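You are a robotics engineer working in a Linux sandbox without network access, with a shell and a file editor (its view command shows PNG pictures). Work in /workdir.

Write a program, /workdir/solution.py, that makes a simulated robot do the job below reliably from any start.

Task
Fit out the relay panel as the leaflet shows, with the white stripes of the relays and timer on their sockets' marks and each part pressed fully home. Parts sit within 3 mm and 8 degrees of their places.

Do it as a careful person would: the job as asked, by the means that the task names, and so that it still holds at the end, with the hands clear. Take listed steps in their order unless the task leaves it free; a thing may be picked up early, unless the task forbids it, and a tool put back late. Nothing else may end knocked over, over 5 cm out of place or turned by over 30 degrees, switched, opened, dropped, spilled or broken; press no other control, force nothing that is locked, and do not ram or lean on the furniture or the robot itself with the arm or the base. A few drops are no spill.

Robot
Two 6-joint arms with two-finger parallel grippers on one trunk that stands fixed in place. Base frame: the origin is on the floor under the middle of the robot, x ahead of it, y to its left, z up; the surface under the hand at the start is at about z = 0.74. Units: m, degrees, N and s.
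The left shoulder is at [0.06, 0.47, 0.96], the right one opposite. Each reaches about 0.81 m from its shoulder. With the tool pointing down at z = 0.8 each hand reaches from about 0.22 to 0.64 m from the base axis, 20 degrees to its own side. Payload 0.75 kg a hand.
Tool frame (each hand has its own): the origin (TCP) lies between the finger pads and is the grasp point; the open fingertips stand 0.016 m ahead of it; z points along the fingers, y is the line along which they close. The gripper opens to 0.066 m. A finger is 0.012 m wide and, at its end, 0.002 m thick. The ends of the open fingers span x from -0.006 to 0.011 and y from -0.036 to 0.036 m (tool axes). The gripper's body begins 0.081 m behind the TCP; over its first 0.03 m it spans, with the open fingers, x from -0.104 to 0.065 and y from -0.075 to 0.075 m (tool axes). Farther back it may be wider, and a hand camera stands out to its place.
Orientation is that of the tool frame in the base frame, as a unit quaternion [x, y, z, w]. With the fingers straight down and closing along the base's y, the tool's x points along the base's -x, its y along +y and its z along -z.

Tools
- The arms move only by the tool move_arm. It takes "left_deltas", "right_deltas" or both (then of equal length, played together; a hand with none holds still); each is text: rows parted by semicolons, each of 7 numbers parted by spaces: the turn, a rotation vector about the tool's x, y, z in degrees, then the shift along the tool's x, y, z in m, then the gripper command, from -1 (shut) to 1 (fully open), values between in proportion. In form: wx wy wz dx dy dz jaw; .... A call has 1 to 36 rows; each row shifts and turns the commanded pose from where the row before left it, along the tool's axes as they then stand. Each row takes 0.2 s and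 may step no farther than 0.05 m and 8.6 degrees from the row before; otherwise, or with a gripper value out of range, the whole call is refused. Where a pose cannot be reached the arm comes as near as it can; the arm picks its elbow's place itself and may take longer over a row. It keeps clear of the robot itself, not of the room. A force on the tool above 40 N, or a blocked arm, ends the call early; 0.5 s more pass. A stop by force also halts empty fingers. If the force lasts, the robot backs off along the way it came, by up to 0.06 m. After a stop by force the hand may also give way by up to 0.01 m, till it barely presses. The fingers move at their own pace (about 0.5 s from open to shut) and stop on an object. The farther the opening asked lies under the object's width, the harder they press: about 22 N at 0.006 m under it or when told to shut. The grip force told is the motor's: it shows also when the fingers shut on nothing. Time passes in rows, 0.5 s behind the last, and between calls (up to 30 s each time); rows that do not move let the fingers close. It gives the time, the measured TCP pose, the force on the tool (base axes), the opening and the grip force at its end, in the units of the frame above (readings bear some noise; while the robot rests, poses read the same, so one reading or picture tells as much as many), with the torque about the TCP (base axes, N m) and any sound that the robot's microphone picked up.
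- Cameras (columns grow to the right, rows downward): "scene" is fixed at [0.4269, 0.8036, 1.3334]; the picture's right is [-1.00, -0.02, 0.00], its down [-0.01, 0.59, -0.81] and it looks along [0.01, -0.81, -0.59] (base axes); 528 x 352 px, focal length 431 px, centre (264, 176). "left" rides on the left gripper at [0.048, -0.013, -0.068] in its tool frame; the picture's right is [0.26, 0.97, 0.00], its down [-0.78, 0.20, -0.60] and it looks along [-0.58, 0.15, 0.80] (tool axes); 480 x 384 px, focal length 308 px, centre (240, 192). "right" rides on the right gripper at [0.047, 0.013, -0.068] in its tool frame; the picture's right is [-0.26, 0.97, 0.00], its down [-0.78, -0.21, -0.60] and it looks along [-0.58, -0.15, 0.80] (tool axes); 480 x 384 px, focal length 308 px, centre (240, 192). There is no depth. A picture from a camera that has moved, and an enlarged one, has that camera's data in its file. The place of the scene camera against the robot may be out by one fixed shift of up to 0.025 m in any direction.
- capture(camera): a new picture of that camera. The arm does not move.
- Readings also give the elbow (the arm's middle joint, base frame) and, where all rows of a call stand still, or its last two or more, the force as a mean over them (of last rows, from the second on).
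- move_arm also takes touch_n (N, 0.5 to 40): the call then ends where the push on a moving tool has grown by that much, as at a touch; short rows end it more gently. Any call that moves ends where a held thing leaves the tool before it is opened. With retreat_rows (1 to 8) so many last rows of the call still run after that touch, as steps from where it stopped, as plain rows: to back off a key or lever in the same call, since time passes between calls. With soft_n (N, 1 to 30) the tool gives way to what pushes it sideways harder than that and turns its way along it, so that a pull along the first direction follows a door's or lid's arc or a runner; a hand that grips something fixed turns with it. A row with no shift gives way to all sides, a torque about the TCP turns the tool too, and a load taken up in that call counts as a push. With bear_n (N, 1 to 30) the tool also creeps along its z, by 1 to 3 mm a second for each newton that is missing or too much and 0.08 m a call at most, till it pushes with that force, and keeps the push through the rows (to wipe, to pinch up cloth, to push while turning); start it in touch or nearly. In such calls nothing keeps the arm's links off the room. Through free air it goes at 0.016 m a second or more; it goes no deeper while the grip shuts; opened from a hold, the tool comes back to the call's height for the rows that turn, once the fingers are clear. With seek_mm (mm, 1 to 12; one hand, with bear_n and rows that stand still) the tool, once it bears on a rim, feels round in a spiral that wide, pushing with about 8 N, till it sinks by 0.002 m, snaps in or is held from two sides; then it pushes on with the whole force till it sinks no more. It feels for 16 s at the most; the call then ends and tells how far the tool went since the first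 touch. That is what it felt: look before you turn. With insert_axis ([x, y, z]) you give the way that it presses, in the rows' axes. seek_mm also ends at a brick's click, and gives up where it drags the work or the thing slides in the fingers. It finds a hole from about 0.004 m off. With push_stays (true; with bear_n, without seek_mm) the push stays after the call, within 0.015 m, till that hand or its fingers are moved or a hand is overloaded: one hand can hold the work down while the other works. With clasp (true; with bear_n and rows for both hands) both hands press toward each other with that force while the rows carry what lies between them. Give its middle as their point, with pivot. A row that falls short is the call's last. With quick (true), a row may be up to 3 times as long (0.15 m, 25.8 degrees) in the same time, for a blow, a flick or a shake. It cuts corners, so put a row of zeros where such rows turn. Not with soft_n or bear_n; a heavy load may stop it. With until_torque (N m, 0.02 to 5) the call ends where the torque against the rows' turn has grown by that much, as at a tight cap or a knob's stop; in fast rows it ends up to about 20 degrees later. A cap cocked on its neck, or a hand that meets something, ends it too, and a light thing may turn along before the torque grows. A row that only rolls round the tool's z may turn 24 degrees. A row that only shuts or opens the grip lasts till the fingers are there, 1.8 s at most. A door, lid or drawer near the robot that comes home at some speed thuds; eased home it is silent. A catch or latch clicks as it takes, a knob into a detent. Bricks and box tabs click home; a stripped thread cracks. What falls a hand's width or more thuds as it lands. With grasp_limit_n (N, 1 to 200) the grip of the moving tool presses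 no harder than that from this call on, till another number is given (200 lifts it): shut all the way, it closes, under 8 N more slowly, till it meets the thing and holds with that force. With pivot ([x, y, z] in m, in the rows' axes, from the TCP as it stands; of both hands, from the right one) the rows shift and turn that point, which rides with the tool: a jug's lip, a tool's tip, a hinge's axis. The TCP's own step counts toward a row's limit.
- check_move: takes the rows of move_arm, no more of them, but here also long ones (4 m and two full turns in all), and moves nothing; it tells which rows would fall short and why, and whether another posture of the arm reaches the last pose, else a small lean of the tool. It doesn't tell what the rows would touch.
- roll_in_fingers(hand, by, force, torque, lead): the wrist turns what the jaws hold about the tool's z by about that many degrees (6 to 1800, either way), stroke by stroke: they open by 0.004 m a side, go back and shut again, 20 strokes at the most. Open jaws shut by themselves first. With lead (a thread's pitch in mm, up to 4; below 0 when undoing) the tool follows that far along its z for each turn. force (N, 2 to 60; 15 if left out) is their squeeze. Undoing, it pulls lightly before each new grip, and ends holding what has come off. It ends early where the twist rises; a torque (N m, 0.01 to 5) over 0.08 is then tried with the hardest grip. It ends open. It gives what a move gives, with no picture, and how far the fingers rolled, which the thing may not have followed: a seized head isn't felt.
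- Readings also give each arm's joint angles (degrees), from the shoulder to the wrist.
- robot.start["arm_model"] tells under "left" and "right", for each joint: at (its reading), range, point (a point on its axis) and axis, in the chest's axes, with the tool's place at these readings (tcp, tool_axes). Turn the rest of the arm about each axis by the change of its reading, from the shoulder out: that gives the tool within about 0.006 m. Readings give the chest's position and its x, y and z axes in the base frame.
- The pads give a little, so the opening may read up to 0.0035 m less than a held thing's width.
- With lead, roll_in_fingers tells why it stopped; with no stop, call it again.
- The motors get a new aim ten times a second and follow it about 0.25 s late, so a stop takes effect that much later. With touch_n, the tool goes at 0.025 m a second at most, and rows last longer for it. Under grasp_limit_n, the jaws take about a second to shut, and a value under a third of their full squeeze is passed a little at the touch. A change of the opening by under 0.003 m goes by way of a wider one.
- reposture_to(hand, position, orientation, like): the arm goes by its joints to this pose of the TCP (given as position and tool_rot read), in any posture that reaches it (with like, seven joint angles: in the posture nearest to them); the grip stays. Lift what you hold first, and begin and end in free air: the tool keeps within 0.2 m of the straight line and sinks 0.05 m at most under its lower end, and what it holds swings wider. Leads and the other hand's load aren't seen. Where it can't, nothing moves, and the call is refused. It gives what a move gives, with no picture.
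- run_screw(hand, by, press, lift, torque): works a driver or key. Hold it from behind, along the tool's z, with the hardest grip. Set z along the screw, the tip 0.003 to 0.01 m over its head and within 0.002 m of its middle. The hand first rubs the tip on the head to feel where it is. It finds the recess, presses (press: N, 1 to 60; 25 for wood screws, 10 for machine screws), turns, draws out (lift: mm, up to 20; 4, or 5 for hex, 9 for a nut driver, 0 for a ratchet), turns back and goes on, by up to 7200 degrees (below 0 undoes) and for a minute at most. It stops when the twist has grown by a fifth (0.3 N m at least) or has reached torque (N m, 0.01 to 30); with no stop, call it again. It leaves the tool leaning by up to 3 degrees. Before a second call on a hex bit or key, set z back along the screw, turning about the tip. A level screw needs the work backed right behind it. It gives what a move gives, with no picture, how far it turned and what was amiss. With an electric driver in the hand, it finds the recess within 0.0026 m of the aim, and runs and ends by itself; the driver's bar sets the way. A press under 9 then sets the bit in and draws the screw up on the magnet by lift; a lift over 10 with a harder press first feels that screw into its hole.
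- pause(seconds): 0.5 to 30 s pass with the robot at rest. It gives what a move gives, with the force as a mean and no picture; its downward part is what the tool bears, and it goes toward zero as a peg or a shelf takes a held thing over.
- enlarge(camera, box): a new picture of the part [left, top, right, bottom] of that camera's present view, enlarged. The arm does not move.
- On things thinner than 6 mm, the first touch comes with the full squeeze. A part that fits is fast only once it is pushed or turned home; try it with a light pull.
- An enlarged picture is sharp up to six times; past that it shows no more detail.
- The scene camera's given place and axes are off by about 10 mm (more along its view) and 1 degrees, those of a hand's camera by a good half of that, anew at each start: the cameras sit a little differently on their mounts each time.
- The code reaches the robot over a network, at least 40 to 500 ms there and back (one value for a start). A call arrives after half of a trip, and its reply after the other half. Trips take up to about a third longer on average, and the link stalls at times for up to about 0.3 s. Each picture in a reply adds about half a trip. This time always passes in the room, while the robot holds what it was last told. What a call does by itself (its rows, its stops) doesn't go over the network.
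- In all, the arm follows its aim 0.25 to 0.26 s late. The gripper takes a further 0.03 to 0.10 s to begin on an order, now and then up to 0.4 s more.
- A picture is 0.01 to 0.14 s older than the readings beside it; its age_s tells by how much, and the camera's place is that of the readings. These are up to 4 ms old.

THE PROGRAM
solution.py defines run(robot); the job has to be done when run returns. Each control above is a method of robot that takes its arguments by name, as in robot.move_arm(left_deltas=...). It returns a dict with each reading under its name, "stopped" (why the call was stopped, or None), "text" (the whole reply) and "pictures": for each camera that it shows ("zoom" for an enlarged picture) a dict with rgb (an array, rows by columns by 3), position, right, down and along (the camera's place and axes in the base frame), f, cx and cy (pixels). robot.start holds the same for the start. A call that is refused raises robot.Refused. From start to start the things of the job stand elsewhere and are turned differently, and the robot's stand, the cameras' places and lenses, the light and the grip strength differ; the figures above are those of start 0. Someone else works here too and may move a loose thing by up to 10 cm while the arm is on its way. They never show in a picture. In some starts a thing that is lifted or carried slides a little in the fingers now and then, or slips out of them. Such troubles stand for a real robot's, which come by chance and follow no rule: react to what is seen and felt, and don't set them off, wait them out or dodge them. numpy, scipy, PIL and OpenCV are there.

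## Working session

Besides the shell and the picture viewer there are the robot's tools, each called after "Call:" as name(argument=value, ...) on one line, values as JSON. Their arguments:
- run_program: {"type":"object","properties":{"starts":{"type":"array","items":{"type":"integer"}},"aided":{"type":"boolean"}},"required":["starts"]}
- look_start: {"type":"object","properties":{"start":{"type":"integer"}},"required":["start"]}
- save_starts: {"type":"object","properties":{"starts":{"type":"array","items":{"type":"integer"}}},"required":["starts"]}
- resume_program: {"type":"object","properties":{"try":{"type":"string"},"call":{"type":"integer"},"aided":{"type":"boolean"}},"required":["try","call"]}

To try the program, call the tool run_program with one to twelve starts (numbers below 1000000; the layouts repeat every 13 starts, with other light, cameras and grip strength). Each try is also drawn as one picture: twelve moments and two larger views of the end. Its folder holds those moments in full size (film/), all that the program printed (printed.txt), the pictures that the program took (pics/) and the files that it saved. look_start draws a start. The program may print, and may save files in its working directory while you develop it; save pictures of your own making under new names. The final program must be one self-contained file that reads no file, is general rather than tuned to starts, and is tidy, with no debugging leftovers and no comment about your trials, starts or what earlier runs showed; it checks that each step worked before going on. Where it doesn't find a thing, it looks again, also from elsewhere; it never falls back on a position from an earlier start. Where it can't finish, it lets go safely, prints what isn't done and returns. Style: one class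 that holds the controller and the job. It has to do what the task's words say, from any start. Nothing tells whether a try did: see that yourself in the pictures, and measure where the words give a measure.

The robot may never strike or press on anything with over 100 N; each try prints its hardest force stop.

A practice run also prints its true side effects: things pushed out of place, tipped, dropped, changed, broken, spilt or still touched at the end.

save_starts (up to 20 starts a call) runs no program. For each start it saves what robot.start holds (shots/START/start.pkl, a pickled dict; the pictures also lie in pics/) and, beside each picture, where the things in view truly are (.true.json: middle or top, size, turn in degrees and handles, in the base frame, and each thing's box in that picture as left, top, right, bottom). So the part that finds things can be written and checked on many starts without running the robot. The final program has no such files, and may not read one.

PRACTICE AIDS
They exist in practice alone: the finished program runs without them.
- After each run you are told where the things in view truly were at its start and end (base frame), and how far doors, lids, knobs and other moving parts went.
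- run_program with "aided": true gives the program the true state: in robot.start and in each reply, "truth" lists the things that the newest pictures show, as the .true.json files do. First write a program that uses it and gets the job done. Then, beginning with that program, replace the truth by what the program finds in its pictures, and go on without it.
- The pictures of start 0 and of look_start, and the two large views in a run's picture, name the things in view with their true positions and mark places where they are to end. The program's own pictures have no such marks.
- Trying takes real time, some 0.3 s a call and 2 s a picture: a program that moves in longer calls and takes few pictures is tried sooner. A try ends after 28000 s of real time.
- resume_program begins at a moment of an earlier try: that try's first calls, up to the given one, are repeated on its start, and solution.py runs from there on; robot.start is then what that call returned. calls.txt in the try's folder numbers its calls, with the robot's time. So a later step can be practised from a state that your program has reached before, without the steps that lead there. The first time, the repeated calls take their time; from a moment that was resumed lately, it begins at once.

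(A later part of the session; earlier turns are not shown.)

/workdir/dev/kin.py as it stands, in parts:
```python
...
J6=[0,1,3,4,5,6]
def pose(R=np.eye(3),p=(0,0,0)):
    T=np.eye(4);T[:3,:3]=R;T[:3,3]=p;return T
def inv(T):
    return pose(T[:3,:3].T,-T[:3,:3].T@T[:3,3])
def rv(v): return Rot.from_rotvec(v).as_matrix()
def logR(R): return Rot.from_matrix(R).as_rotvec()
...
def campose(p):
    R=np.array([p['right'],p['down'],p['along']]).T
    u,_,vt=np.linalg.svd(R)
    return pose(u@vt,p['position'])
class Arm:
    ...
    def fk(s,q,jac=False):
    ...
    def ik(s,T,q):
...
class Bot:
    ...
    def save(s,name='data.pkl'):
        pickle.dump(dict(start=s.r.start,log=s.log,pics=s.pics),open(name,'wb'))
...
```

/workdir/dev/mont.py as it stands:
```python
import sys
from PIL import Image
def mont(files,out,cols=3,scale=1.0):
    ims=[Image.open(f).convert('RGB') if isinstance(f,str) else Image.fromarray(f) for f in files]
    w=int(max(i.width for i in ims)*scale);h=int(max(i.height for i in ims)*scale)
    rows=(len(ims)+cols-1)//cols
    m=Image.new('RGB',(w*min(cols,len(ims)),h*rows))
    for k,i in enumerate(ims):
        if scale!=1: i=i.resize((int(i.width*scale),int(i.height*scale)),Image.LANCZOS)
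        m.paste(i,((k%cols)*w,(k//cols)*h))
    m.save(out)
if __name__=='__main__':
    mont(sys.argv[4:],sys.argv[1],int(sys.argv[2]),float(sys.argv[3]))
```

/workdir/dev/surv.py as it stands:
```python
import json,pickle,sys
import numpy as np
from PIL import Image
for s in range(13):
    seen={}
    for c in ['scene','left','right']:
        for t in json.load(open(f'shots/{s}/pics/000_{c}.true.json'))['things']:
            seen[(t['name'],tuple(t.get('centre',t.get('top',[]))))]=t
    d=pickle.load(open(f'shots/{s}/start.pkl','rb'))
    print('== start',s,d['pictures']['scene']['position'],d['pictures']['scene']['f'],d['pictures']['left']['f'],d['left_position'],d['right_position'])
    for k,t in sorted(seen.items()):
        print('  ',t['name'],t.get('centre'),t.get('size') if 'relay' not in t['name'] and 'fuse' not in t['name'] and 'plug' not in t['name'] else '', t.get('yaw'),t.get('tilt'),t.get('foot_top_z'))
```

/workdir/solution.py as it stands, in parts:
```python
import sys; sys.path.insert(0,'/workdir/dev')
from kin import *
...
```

View /workdir/view/a.png

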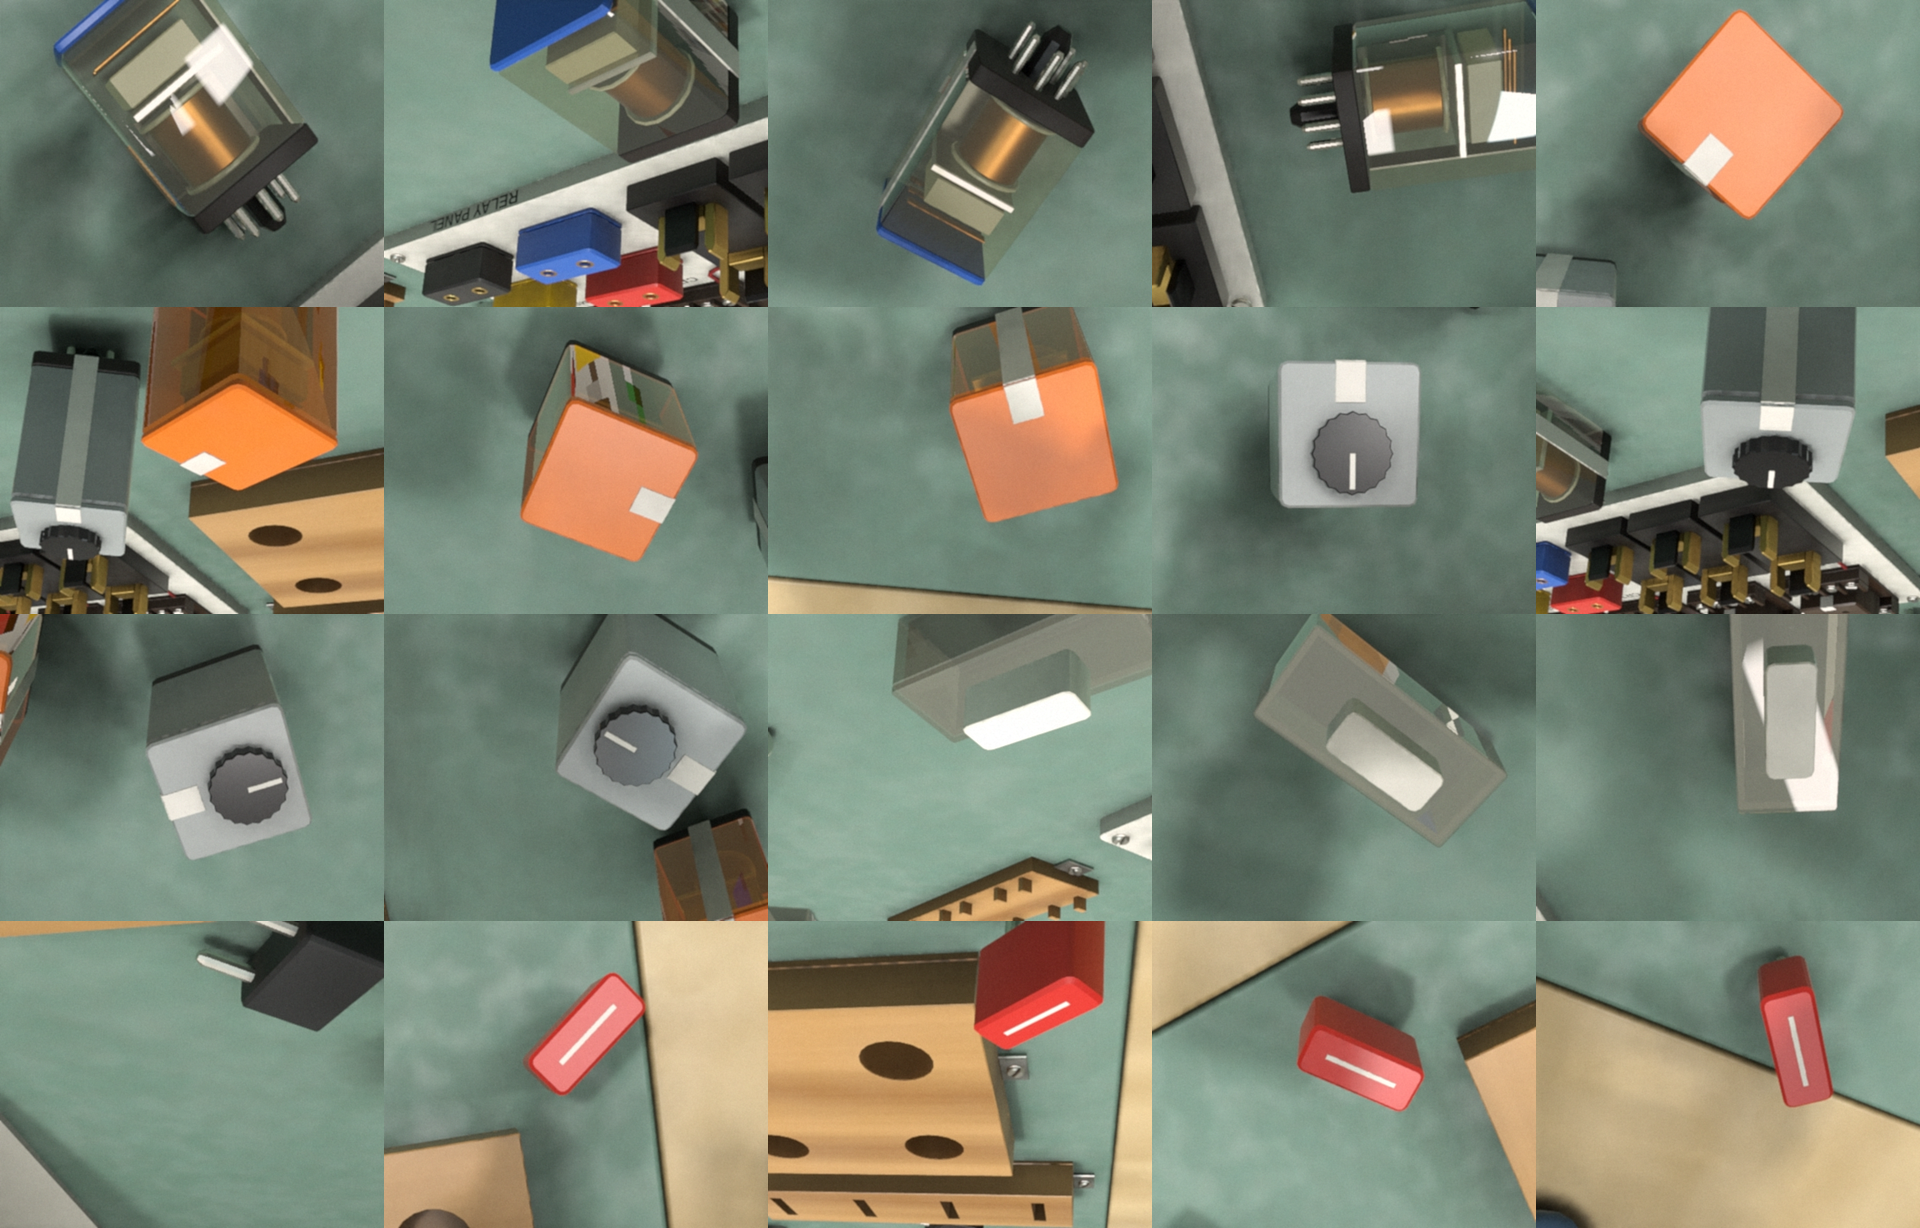

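View /workdir/view/b.png

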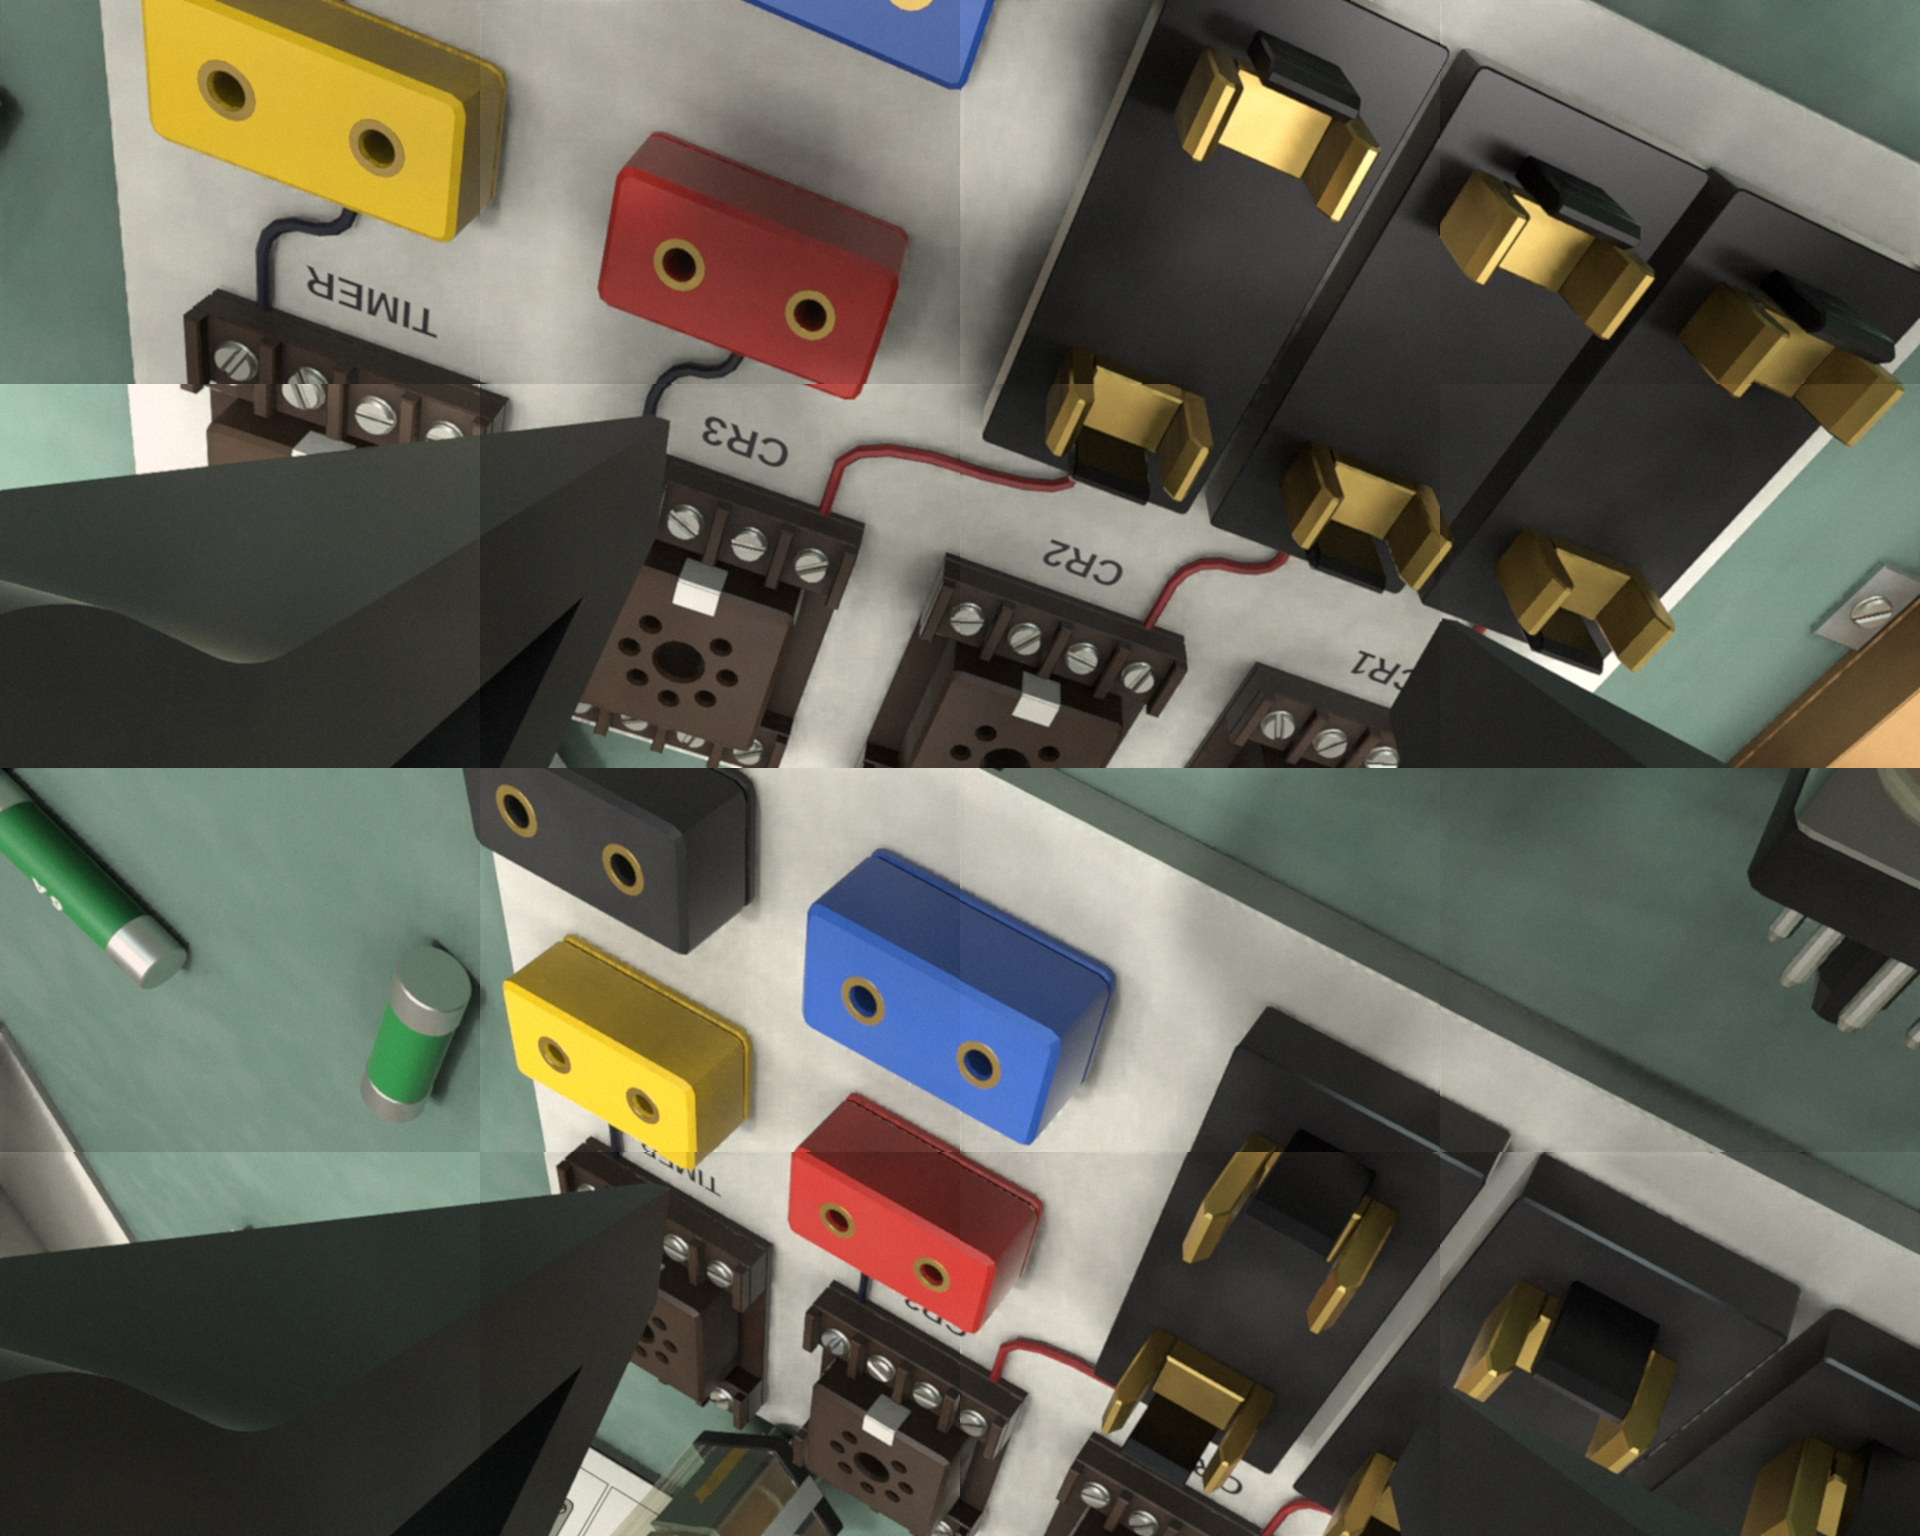

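```bash
cd /workdir
cat > dev/sfm.py <<'E'
import sys; sys.path.insert(0,'/workdir/dev')
from kin import *
import cv2
from scipy.optimize import least_squares
from scipy.sparse import lil_matrix
D=pickle.load(open('/workdir/runs/006_start4/data.pkl','rb'))
pics=[p for p in D['pics'] if p['tag']=='v']
masks={}
for h in('left','right'):
    m=np.percentile([p['rgb'].max(2) for p in pics if p['cam']==h],80,axis=0)>85
    masks[h]=cv2.erode(m.astype(np.uint8),np.ones((11,11)))
sift=cv2.SIFT_create(contrastThreshold=0.02)
F=[]
for p in pics:
    g=cv2.cvtColor(p['rgb'],cv2.COLOR_RGB2GRAY)
    k,d=sift.detectAndCompute(g,masks[p['cam']])
    d=np.sqrt(d/d.sum(1,keepdims=True))
    uv=np.array([x.pt for x in k])+0.5-0.25
    C=campose(p); ray=np.c_[(uv-[240,192])/308.5,np.ones(len(uv))]@C[:3,:3].T
    t=(0.755-C[2,3])/np.minimum(ray[:,2],-1e-3)
    F.append((uv,d,C[:3,3]+ray*t[:,None]))
K=np.array([[308.5,0,240],[0,308.5,192],[0,0,1]])
par={}
def find(a):
    while par.setdefault(a,a)!=a: a=par[a]
    return a
for i in range(len(F)):
    for j in range(i):
        s=2-2*F[i][1]@F[j][1].T
        s[np.linalg.norm(F[i][2][:,None]-F[j][2][None],axis=2)>0.15]=4
        o=np.argsort(s,1)[:,:2]; a=np.arange(len(s))
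        ok=(s[a,o[:,0]]<0.6*s[a,o[:,1]])&(s.argmin(0)[o[:,0]]==a)&(s[a,o[:,0]]<0.2)
        a=a[ok];b=o[ok,0]
        if len(a)<25: continue
        E,m=cv2.findEssentialMat(F[i][0][a],F[j][0][b],K,cv2.RANSAC,0.999,0.8)
        m=m[:,0]>0
        if m.sum()<22: continue
        for x,y in zip(a[m],b[m]): par[find((i,x))]=find((j,y))
tr={}
for k in list(par): tr.setdefault(find(k),[]).append(k)
tr=[t for t in tr.values() if len(t)>=3 and len({i for i,_ in t})==len(t)]
print(len(tr))
C0=np.array([campose(p) for p in pics])
X=[];obs=[]
for t in tr:
    x=np.median([F[i][2][k] for i,k in t],0)
    if np.linalg.norm(x-[.5,.06,.75])>0.4: continue
    obs+=[(i,len(X),*F[i][0][k]) for i,k in t]; X.append(x)
X=np.array(X);obs=np.array(obs);ci=obs[:,0].astype(int);pi=obs[:,1].astype(int);uv=obs[:,2:]
C=C0.copy(); intr=np.array([308.5,240,192,0.])
import scipy.sparse as sp, scipy.sparse.linalg as sl
def skew(v): 
    z=np.zeros(len(v));return np.array([[z,-v[:,2],v[:,1]],[v[:,2],z,-v[:,0]],[-v[:,1],v[:,0],z]]).transpose(2,0,1)
n=len(C)
for it in range(70):
    R=C[ci,:3,:3]; Y=np.einsum('nji,nj->ni',R,X[pi]-C[ci,:3,3]); xy=Y[:,:2]/Y[:,2:]; r2=(xy**2).sum(1,keepdims=True)
    r=xy*intr[0]*(1+intr[3]*r2)+intr[1:3]-uv; e=np.linalg.norm(r,axis=1)
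    sc=max(0.6,30*0.8**it); w=1/np.sqrt(1+(e/sc)**2)*(Y[:,2]>0.03)
    Jp=np.zeros((len(Y),2,3));Jp[:,0,0]=Jp[:,1,1]=intr[0]/Y[:,2];Jp[:,:,2]=-xy*intr[0]/Y[:,2:]
    Jx=Jp@R.transpose(0,2,1); Jr=Jp@skew(Y)
    Ji=np.stack([xy,np.tile([1.,0],(len(Y),1)),np.tile([0,1.],(len(Y),1)),xy*intr[0]*r2],2)
    blk=np.concatenate([-Jx,Jr,Jx,Ji],2)*w[:,None,None]
    cols=np.concatenate([ci[:,None]*6+np.arange(6),6*n+pi[:,None]*3+np.arange(3),np.tile(6*n+3*len(X)+np.arange(4),(len(Y),1))],1)
    J=sp.csr_matrix((blk.ravel(),(np.repeat(np.arange(2*len(Y)),13),np.repeat(cols,2,0).ravel())))
    lam=np.r_[np.tile([1e3]*3+[1e2]*3,n),np.full(3*len(X),1e5*0.7**it+1e2),np.array([1e-2,1e-2,1e-2,1])*(1e12 if it<40 else 1)]
    d=-sl.spsolve((J.T@J+sp.diags(lam)).tocsc(),J.T@(r*w[:,None]).ravel())
    for i in range(n): C[i,:3,3]+=d[6*i:6*i+3]; C[i,:3,:3]=C[i,:3,:3]@rv(d[6*i+3:6*i+6])
    X+=d[6*n:-4].reshape(-1,3); intr+=d[-4:]
    if it==39: keep=(C.copy(),X.copy())
    if it%10==9: print(it,np.median(e),(e<1).mean(),intr)
cnt=np.bincount(ci[e<1],minlength=n);print(cnt)
pickle.dump((keep[0],keep[1],cnt),open('/workdir/dev/sfm.pkl','wb'))
E
time python3 dev/sfm.py
```

```text
1760
9 0.5008551719201859 0.7370172311348782 [ 3.08500000e+02  2.40000000e+02  1.92000000e+02 -9.01526383e-08]
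19 0.3129252679887198 0.7916815210932858 [ 3.08500000e+02  2.40000000e+02  1.92000000e+02 -9.25945099e-08]
29 0.2972941242747181 0.7888294711824123 [ 3.0850000e+02  2.4000000e+02  1.9200000e+02 -9.3479915e-08]
39 0.29662717294144436 0.7887106357694593 [ 3.08500000e+02  2.40000000e+02  1.92000000e+02 -9.42088147e-08]
49 0.29638076042729067 0.7888294711824123 [ 3.08644856e+02  2.40153508e+02  1.91860229e+02 -2.20689823e-04]
59 0.2965579528200398 0.7887106357694593 [ 3.08650591e+02  2.40154475e+02  1.91856322e+02 -2.20747918e-04]
69 0.2963922503172909 0.7884729649435532 [ 3.08650177e+02  2.40164637e+02  1.91848408e+02 -2.46437695e-04]
[ 84  97 192  69 187 186  67 246 136 120 173  66 102  94 139  90 246  61
 147 254 116 179  91 127 130 165  83 162 250  70  41  61 111 112  80 206
 165 139 142 162 233 117  80 201 204 197  48 207]
real	3m53.100s
user	4m50.817s
sys	0m8.596s
```

```bash
cd /workdir; cat > dev/kfit.py <<'E'
import os; os.environ['OPENBLAS_NUM_THREADS']='1'
import sys; sys.path.insert(0,'/workdir/dev')
from kin import *
from scipy.optimize import least_squares
np.set_printoptions(precision=2,suppress=True,linewidth=170)
D=pickle.load(open('/workdir/runs/006_start4/data.pkl','rb'))
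pics=[p for p in D['pics'] if p['tag']=='v']
C,X,cnt=pickle.load(open('/workdir/dev/sfm.pkl','rb'))
arm={h:Arm(D['start'],h) for h in('left','right')}
cam={h:inv(arm[h].T0)@campose(D['start']['pictures'][h]) for h in arm}
Q=[];G=[]
for p in pics:
    h=p['cam'];q,_=arm[h].ik(campose(p)@inv(cam[h]),np.radians(p['read'][h+'_joint angles'])[J6]);Q.append(q)
    T,J,P=arm[h].fk(q,True)
    ms=[(0.8,1,P[1]+0.65*(P[2]-P[1])),(0.32,2,P[2]+.5*(P[3]-P[2])),(0.41,3,P[3]+.5*(P[4]-P[3])),(0.12,4,P[4]+.5*(P[5]-P[4])),(0.65,5,P[5])]
    G.append([sum(m*9.81*J[3:,j]@np.cross(c-P[j],[0,0,-1]) for m,k,c in ms if k>=j) for j in range(6)])
Q=np.array(Q);G=np.array(G)
def res(x,mode):
    out=[]
    for i,p in enumerate(pics):
        h=p['cam'];y=x[7+24*(h=='right'):]
        q=Q[i]+np.radians(y[:6]+y[12:18]*G[i]*(mode>0)+y[18:24]*np.tanh(G[i]/0.1)*(mode>1))
        M=arm[h].fk(q)@cam[h]@pose(rv(np.radians(y[6:9])),y[9:12]/1e3)
        R=rv(np.radians(x[:3]));c0=np.array([.5,.06,.75])
        S=pose(R@C[i,:3,:3],c0+(1+x[6]/100)*R@(C[i,:3,3]-c0)+x[3:6]/1e3)
        # error at 0.25 m ahead of the camera
        a=np.array([0,0,.25,1]); out.append(np.r_[(M@a-S@a)[:3]*1e3,np.degrees(logR(M[:3,:3]@S[:3,:3].T))*4])
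    return np.array(out)
for mode in range(3):
    f=least_squares(lambda x:np.r_[res(x,mode).ravel(),x*0.03],np.zeros(55),loss='soft_l1',max_nfev=15)
    r=res(f.x,mode);print(mode,'rms',r.std(0),'\nsim',f.x[:7]);print(f.x[7:].reshape(8,6))
    if mode==1: r1=r;x1=f.x
for i in range(0,48,2): print(r[i],np.degrees(Q[i]).round(),G[i,1:5])
x=f.x;R=rv(np.radians(x[:3]));c0=np.array([.5,.06,.75])
pickle.dump(([pose(R@c[:3,:3],c0+(1+x[6]/100)*R@(c[:3,3]-c0)+x[3:6]/1e3) for c in C],c0+(1+x[6]/100)*(X-c0)@R.T+x[3:6]/1e3),open('dev/sfm2.pkl','wb'))
E
time python3 dev/kfit.py
```

```text
0 rms [0.43 0.56 0.53 0.44 0.63 0.3 ] 
sim [-0.25 -7.06 -5.6  -2.7  11.8  -7.7  -3.99]
[[ 0.76  0.27 -0.04 -2.58 -0.29 -2.53]
 [-0.64 -2.3   1.87 -0.36 -3.2   5.11]
 [ 0.   -0.    0.   -0.    0.   -0.  ]
 [ 0.    0.   -0.   -0.   -0.   -0.  ]
 [-0.39 -0.01  0.02  1.64 -0.95 -0.09]
 [ 0.5   0.65 -1.4   1.53 -0.11 -4.66]
 [ 0.    0.    0.    0.    0.    0.  ]
 [ 0.    0.    0.    0.    0.    0.  ]]
1 rms [0.78 0.87 0.61 0.65 0.58 0.43] 
sim [-0.46 -7.26 -5.82 -1.2   4.62 -2.77 -4.15]
[[ 1.17  1.92 -0.71 -2.64  0.25 -2.27]
 [-0.75 -2.33  1.96 -0.76 -0.12  2.42]
 [ 0.   -0.08 -0.29 -1.54 -0.82 -0.  ]
 [ 0.    0.   -0.    0.   -0.    0.  ]
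 [-0.73 -2.12  0.98  1.42 -0.73 -0.41]
 [ 0.5   0.48 -1.26  0.94 -0.58 -4.1 ]
 [-0.    0.11  0.04  0.84 -0.33  0.  ]
 [ 0.    0.    0.    0.    0.    0.  ]]
2 rms [0.94 1.1  0.66 0.56 0.68 0.74] 
sim [-0.52 -7.33 -5.95 -0.88  3.04 -1.95 -4.21]
[[ 1.28  1.14 -0.45 -2.67  0.34 -2.15]
 [-0.75 -2.36  2.05 -1.01  0.44  1.73]
 [ 0.   -0.1  -0.35 -0.18 -0.8   0.  ]
 [ 0.    1.14 -0.45 -0.25  0.    0.  ]
 [-0.78 -1.3   0.68  1.38 -0.69 -0.64]
 [ 0.52  0.42 -1.28  0.67 -0.89 -3.19]
 [ 0.    0.13  0.01  0.27 -0.31  0.  ]
 [ 0.   -1.3   0.68  0.14  0.01  0.  ]]
[-0.06  1.88  0.12  0.02  0.62  0.17] [ 44.  29.  60.  -1.  65. 152.] [7.84 3.9  0.02 0.32]
[-0.03 -0.22  0.14  0.19 -0.21 -0.08] [51. 23. 96. -9. 29. 96.] [6.95 3.51 0.05 0.37]
[-1.69  0.42  1.53 -1.36  0.06 -0.15] [ 57.  36.  67. -13.  44. 137.] [8.36 3.9  0.11 0.39]
[ 0.82  0.75 -1.03 -0.71  0.27 -0.52] [  22.    6.  122.   29.   23. -117.] [ 5.01  3.23 -0.11  0.3 ]
[-0.73  0.19  1.02 -1.16  0.18 -0.22] [ 53.  30.  76. -11.  37. 145.] [7.89 3.86 0.08 0.42]
[-0.53 -0.06  0.15  0.14 -0.24  0.16] [51. 33. 80. -6. 43. 96.] [7.83 3.6  0.05 0.3 ]
[ 0.64 -0.15  0.94  0.22  0.2   0.35] [ 31.  24.  85.   3.  59. -81.] [ 7.01  3.54 -0.03  0.15]
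[ 0.2   0.53 -0.19  0.22 -0.51  0.18] [ 38.  36.  63.  -0.  85. -39.] [ 7.95  3.5   0.01 -0.05]
[ 0.09 -1.21 -0.24  0.09 -0.36 -0.14] [55. 29. 79. -2. 66. 47.] [7.41 3.48 0.02 0.07]
[-0.01  0.12 -0.38 -0.07 -0.81  0.17] [ 40.  38.  64.   0.  75. -30.] [ 8.16  3.54 -0.    0.04]
[ 0.03 -0.31  0.66 -0.11  0.5   0.03] [  34.   27.   82.    4.   52. -100.] [ 7.4   3.61 -0.04  0.23]
[-1.55 -0.48 -0.61 -0.56  1.13 -0.32] [  36.   26.   95.    5.   30. -126.] [ 7.1   3.4  -0.03  0.34]
[ 0.02  0.39  0.96 -0.99  0.4   0.93] [52. 43. 53.  1. 89.  4.] [ 8.39  3.5  -0.01 -0.07]
[ 0.07 -0.02  0.47 -0.84 -0.05  1.36] [ 47.  40.  55.  -0.  95. -23.] [ 8.15  3.45  0.   -0.13]
[ 1.38  2.3   0.18 -0.56  0.34  1.32] [58. 64. 19. -1. 90. 53.] [9.51 3.66 0.01 0.1 ]
[-1.03  1.22 -0.54 -0.04 -0.37  2.22] [ 34.  37.  71.   9.  52. -98.] [ 8.19  3.65 -0.08  0.24]
[-2.03  0.06 -0.74  0.88 -1.18  1.98] [ 44.  17. 107.   7.  29. -45.] [ 6.15  3.29 -0.04  0.32]
[-0.59  0.13 -0.45  0.72 -0.43  1.66] [ 53.  25. 102.  -4.  24.   7.] [6.79 3.24 0.02 0.36]
[ 0.8   0.35 -0.31  0.73 -0.5   0.86] [ 68.  34.  84. -22.  28. 109.] [7.9  3.6  0.11 0.37]
[-0.8  -0.52 -1.11  0.76 -0.91  1.48] [ 52.  15. 103.  -1.  40.  -3.] [6.12 3.46 0.01 0.28]
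[ 0.06  0.92 -0.47  0.24  0.01  1.18] [60. 42. 65. -6. 51. 74.] [8.54 3.71 0.05 0.28]
[-0.59  0.75 -0.34 -0.14 -0.27  1.66] [ 43.  33.  82.   1.  60. -41.] [ 7.55  3.33 -0.01  0.07]
[-0.35 -0.79 -0.26  0.17 -0.04  1.21] [60. 31. 72. -3. 62. 45.] [7.78 3.66 0.04 0.18]
[ 2.01 -1.43  0.11  1.72 -1.73  0.96] [ 64.  18. 117. -48.  13.  90.] [5.93 3.   0.08 0.23]
real	0m17.666s
user	0m17.542s
sys	0m0.064s
```

```bash
cd /workdir; sed -i "s/,loss='soft_l1',max_nfev=15/,method='lm'/; s/^for i in range(0,48,2).*//" dev/kfit.py; time python3 dev/kfit.py
```

```text
0 rms [0.36 0.55 0.49 0.42 0.59 0.27] 
sim [ -0.19  -6.97  -5.61  -2.41  12.33 -11.05  -4.22]
[[ 0.71  0.37  0.11 -2.57 -0.44 -2.69]
 [-0.63 -2.26  1.79 -0.15 -4.04  7.17]
 [ 0.    0.    0.    0.    0.    0.  ]
 [ 0.    0.    0.    0.    0.    0.  ]
 [-0.4   0.14  0.13  1.69 -1.17 -0.15]
 [ 0.5   0.63 -1.34  1.49 -0.9  -2.63]
 [ 0.    0.    0.    0.    0.    0.  ]
 [ 0.    0.    0.    0.    0.    0.  ]]
1 rms [0.37 0.49 0.49 0.44 0.53 0.28] 
sim [ -0.26  -7.    -5.63  -2.18  10.93 -10.63  -4.13]
[[ 0.78  0.58  0.34 -2.56 -0.41 -2.65]
 [-0.64 -2.27  1.8  -0.2  -3.82  6.86]
 [ 0.   -0.01 -0.13 -0.49  0.11  0.  ]
 [ 0.    0.    0.    0.    0.    0.  ]
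 [-0.47 -0.11  0.02  1.66 -1.14 -0.23]
 [ 0.5   0.59 -1.31  1.37 -0.82 -3.15]
 [ 0.    0.01  0.08  0.16 -0.19  0.  ]
 [ 0.    0.    0.    0.    0.    0.  ]]
2 rms [0.36 0.48 0.49 0.45 0.53 0.28] 
sim [ -0.27  -6.99  -5.63  -2.14  10.88 -10.77  -4.12]
[[ 0.78  0.3   0.16 -2.56 -0.42 -2.65]
 [-0.66 -2.27  1.8  -0.19 -3.82  6.9 ]
 [ 0.   -0.01 -0.13 -1.44 -0.04  0.  ]
 [ 0.    0.3   0.16  0.16  0.04  0.  ]
 [-0.47 -0.05  0.01  1.66 -1.14 -0.23]
 [ 0.5   0.6  -1.32  1.35 -0.85 -3.13]
 [ 0.    0.01  0.09 -0.07 -0.07  0.  ]
 [ 0.   -0.05  0.01  0.05 -0.04  0.  ]]
real	0m9.553s
user	0m9.490s
sys	0m0.056s
```

```bash
cd /workdir; cat > dev/ortho.py <<'E'
import os; os.environ['OPENBLAS_NUM_THREADS']='1'
import sys; sys.path.insert(0,'/workdir/dev')
from kin import *
import cv2
from PIL import Image
D=pickle.load(open('/workdir/runs/006_start4/data.pkl','rb'))
pics=[p for p in D['pics'] if p['tag']=='v']
C,X=pickle.load(open('/workdir/dev/sfm2.pkl','rb'))
masks={h:cv2.erode((np.percentile([p['rgb'].max(2) for p in pics if p['cam']==h],80,axis=0)>85).astype(np.uint8),np.ones((7,7))) for h in('left','right')}
def stack(z,xs,ys):
    P=np.stack([*np.meshgrid(xs,ys,indexing='ij'),np.full((len(xs),len(ys)),z)],-1);out=[]
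    for p,c in zip(pics,C):
        Y=(P-c[:3,3])@c[:3,:3];uv=(Y[...,:2]/Y[...,2:]*308.5+[239.5,191.5]).astype(np.float32)
        im=cv2.remap(p['rgb'].astype(np.float32),uv,None,cv2.INTER_CUBIC);m=cv2.remap(masks[p['cam']],uv,None,cv2.INTER_NEAREST)
        el=(c[2,3]-z)/np.linalg.norm(Y,axis=2)
        im[(m==0)|(el<0.6)]=np.nan;out.append(im)
    return np.array(out)
if __name__=='__main__':
    s=(np.abs(X[:,0]-.51)<.1)&(np.abs(X[:,1]-.06)<.15)
    h,e=np.histogram(X[s,2],np.arange(.72,.79,.001));print([(round(a*1e3),b) for a,b in zip(e,h.tolist()) if b>3])
    xs=np.arange(.65,.41,-.0004);ys=np.arange(.40,-.27,-.0004)
    ims=[]
    for z in map(float,sys.argv[1:]):
        im=np.nan_to_num(np.nanmean(stack(z,xs,ys),0)).clip(0,255).astype(np.uint8);ims.append(im)
    Image.fromarray(np.vstack(ims)).save('/workdir/view/a.png')
E
time python3 dev/ortho.py 0.742 0.758 2>/dev/null
```

```text
[(738, 5), (740, 8), (741, 5), (742, 9), (743, 16), (744, 33), (745, 22), (746, 31), (747, 38), (748, 21), (749, 22), (750, 26), (751, 31), (752, 44), (753, 36), (754, 39), (755, 41), (756, 30), (757, 28), (758, 37), (759, 33), (760, 41), (761, 54), (762, 37), (763, 25), (764, 16), (765, 12), (766, 6), (767, 8), (768, 7), (769, 14), (770, 6), (771, 6), (772, 5)]
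real	0m10.447s
user	0m9.775s
sys	0m1.709s
```

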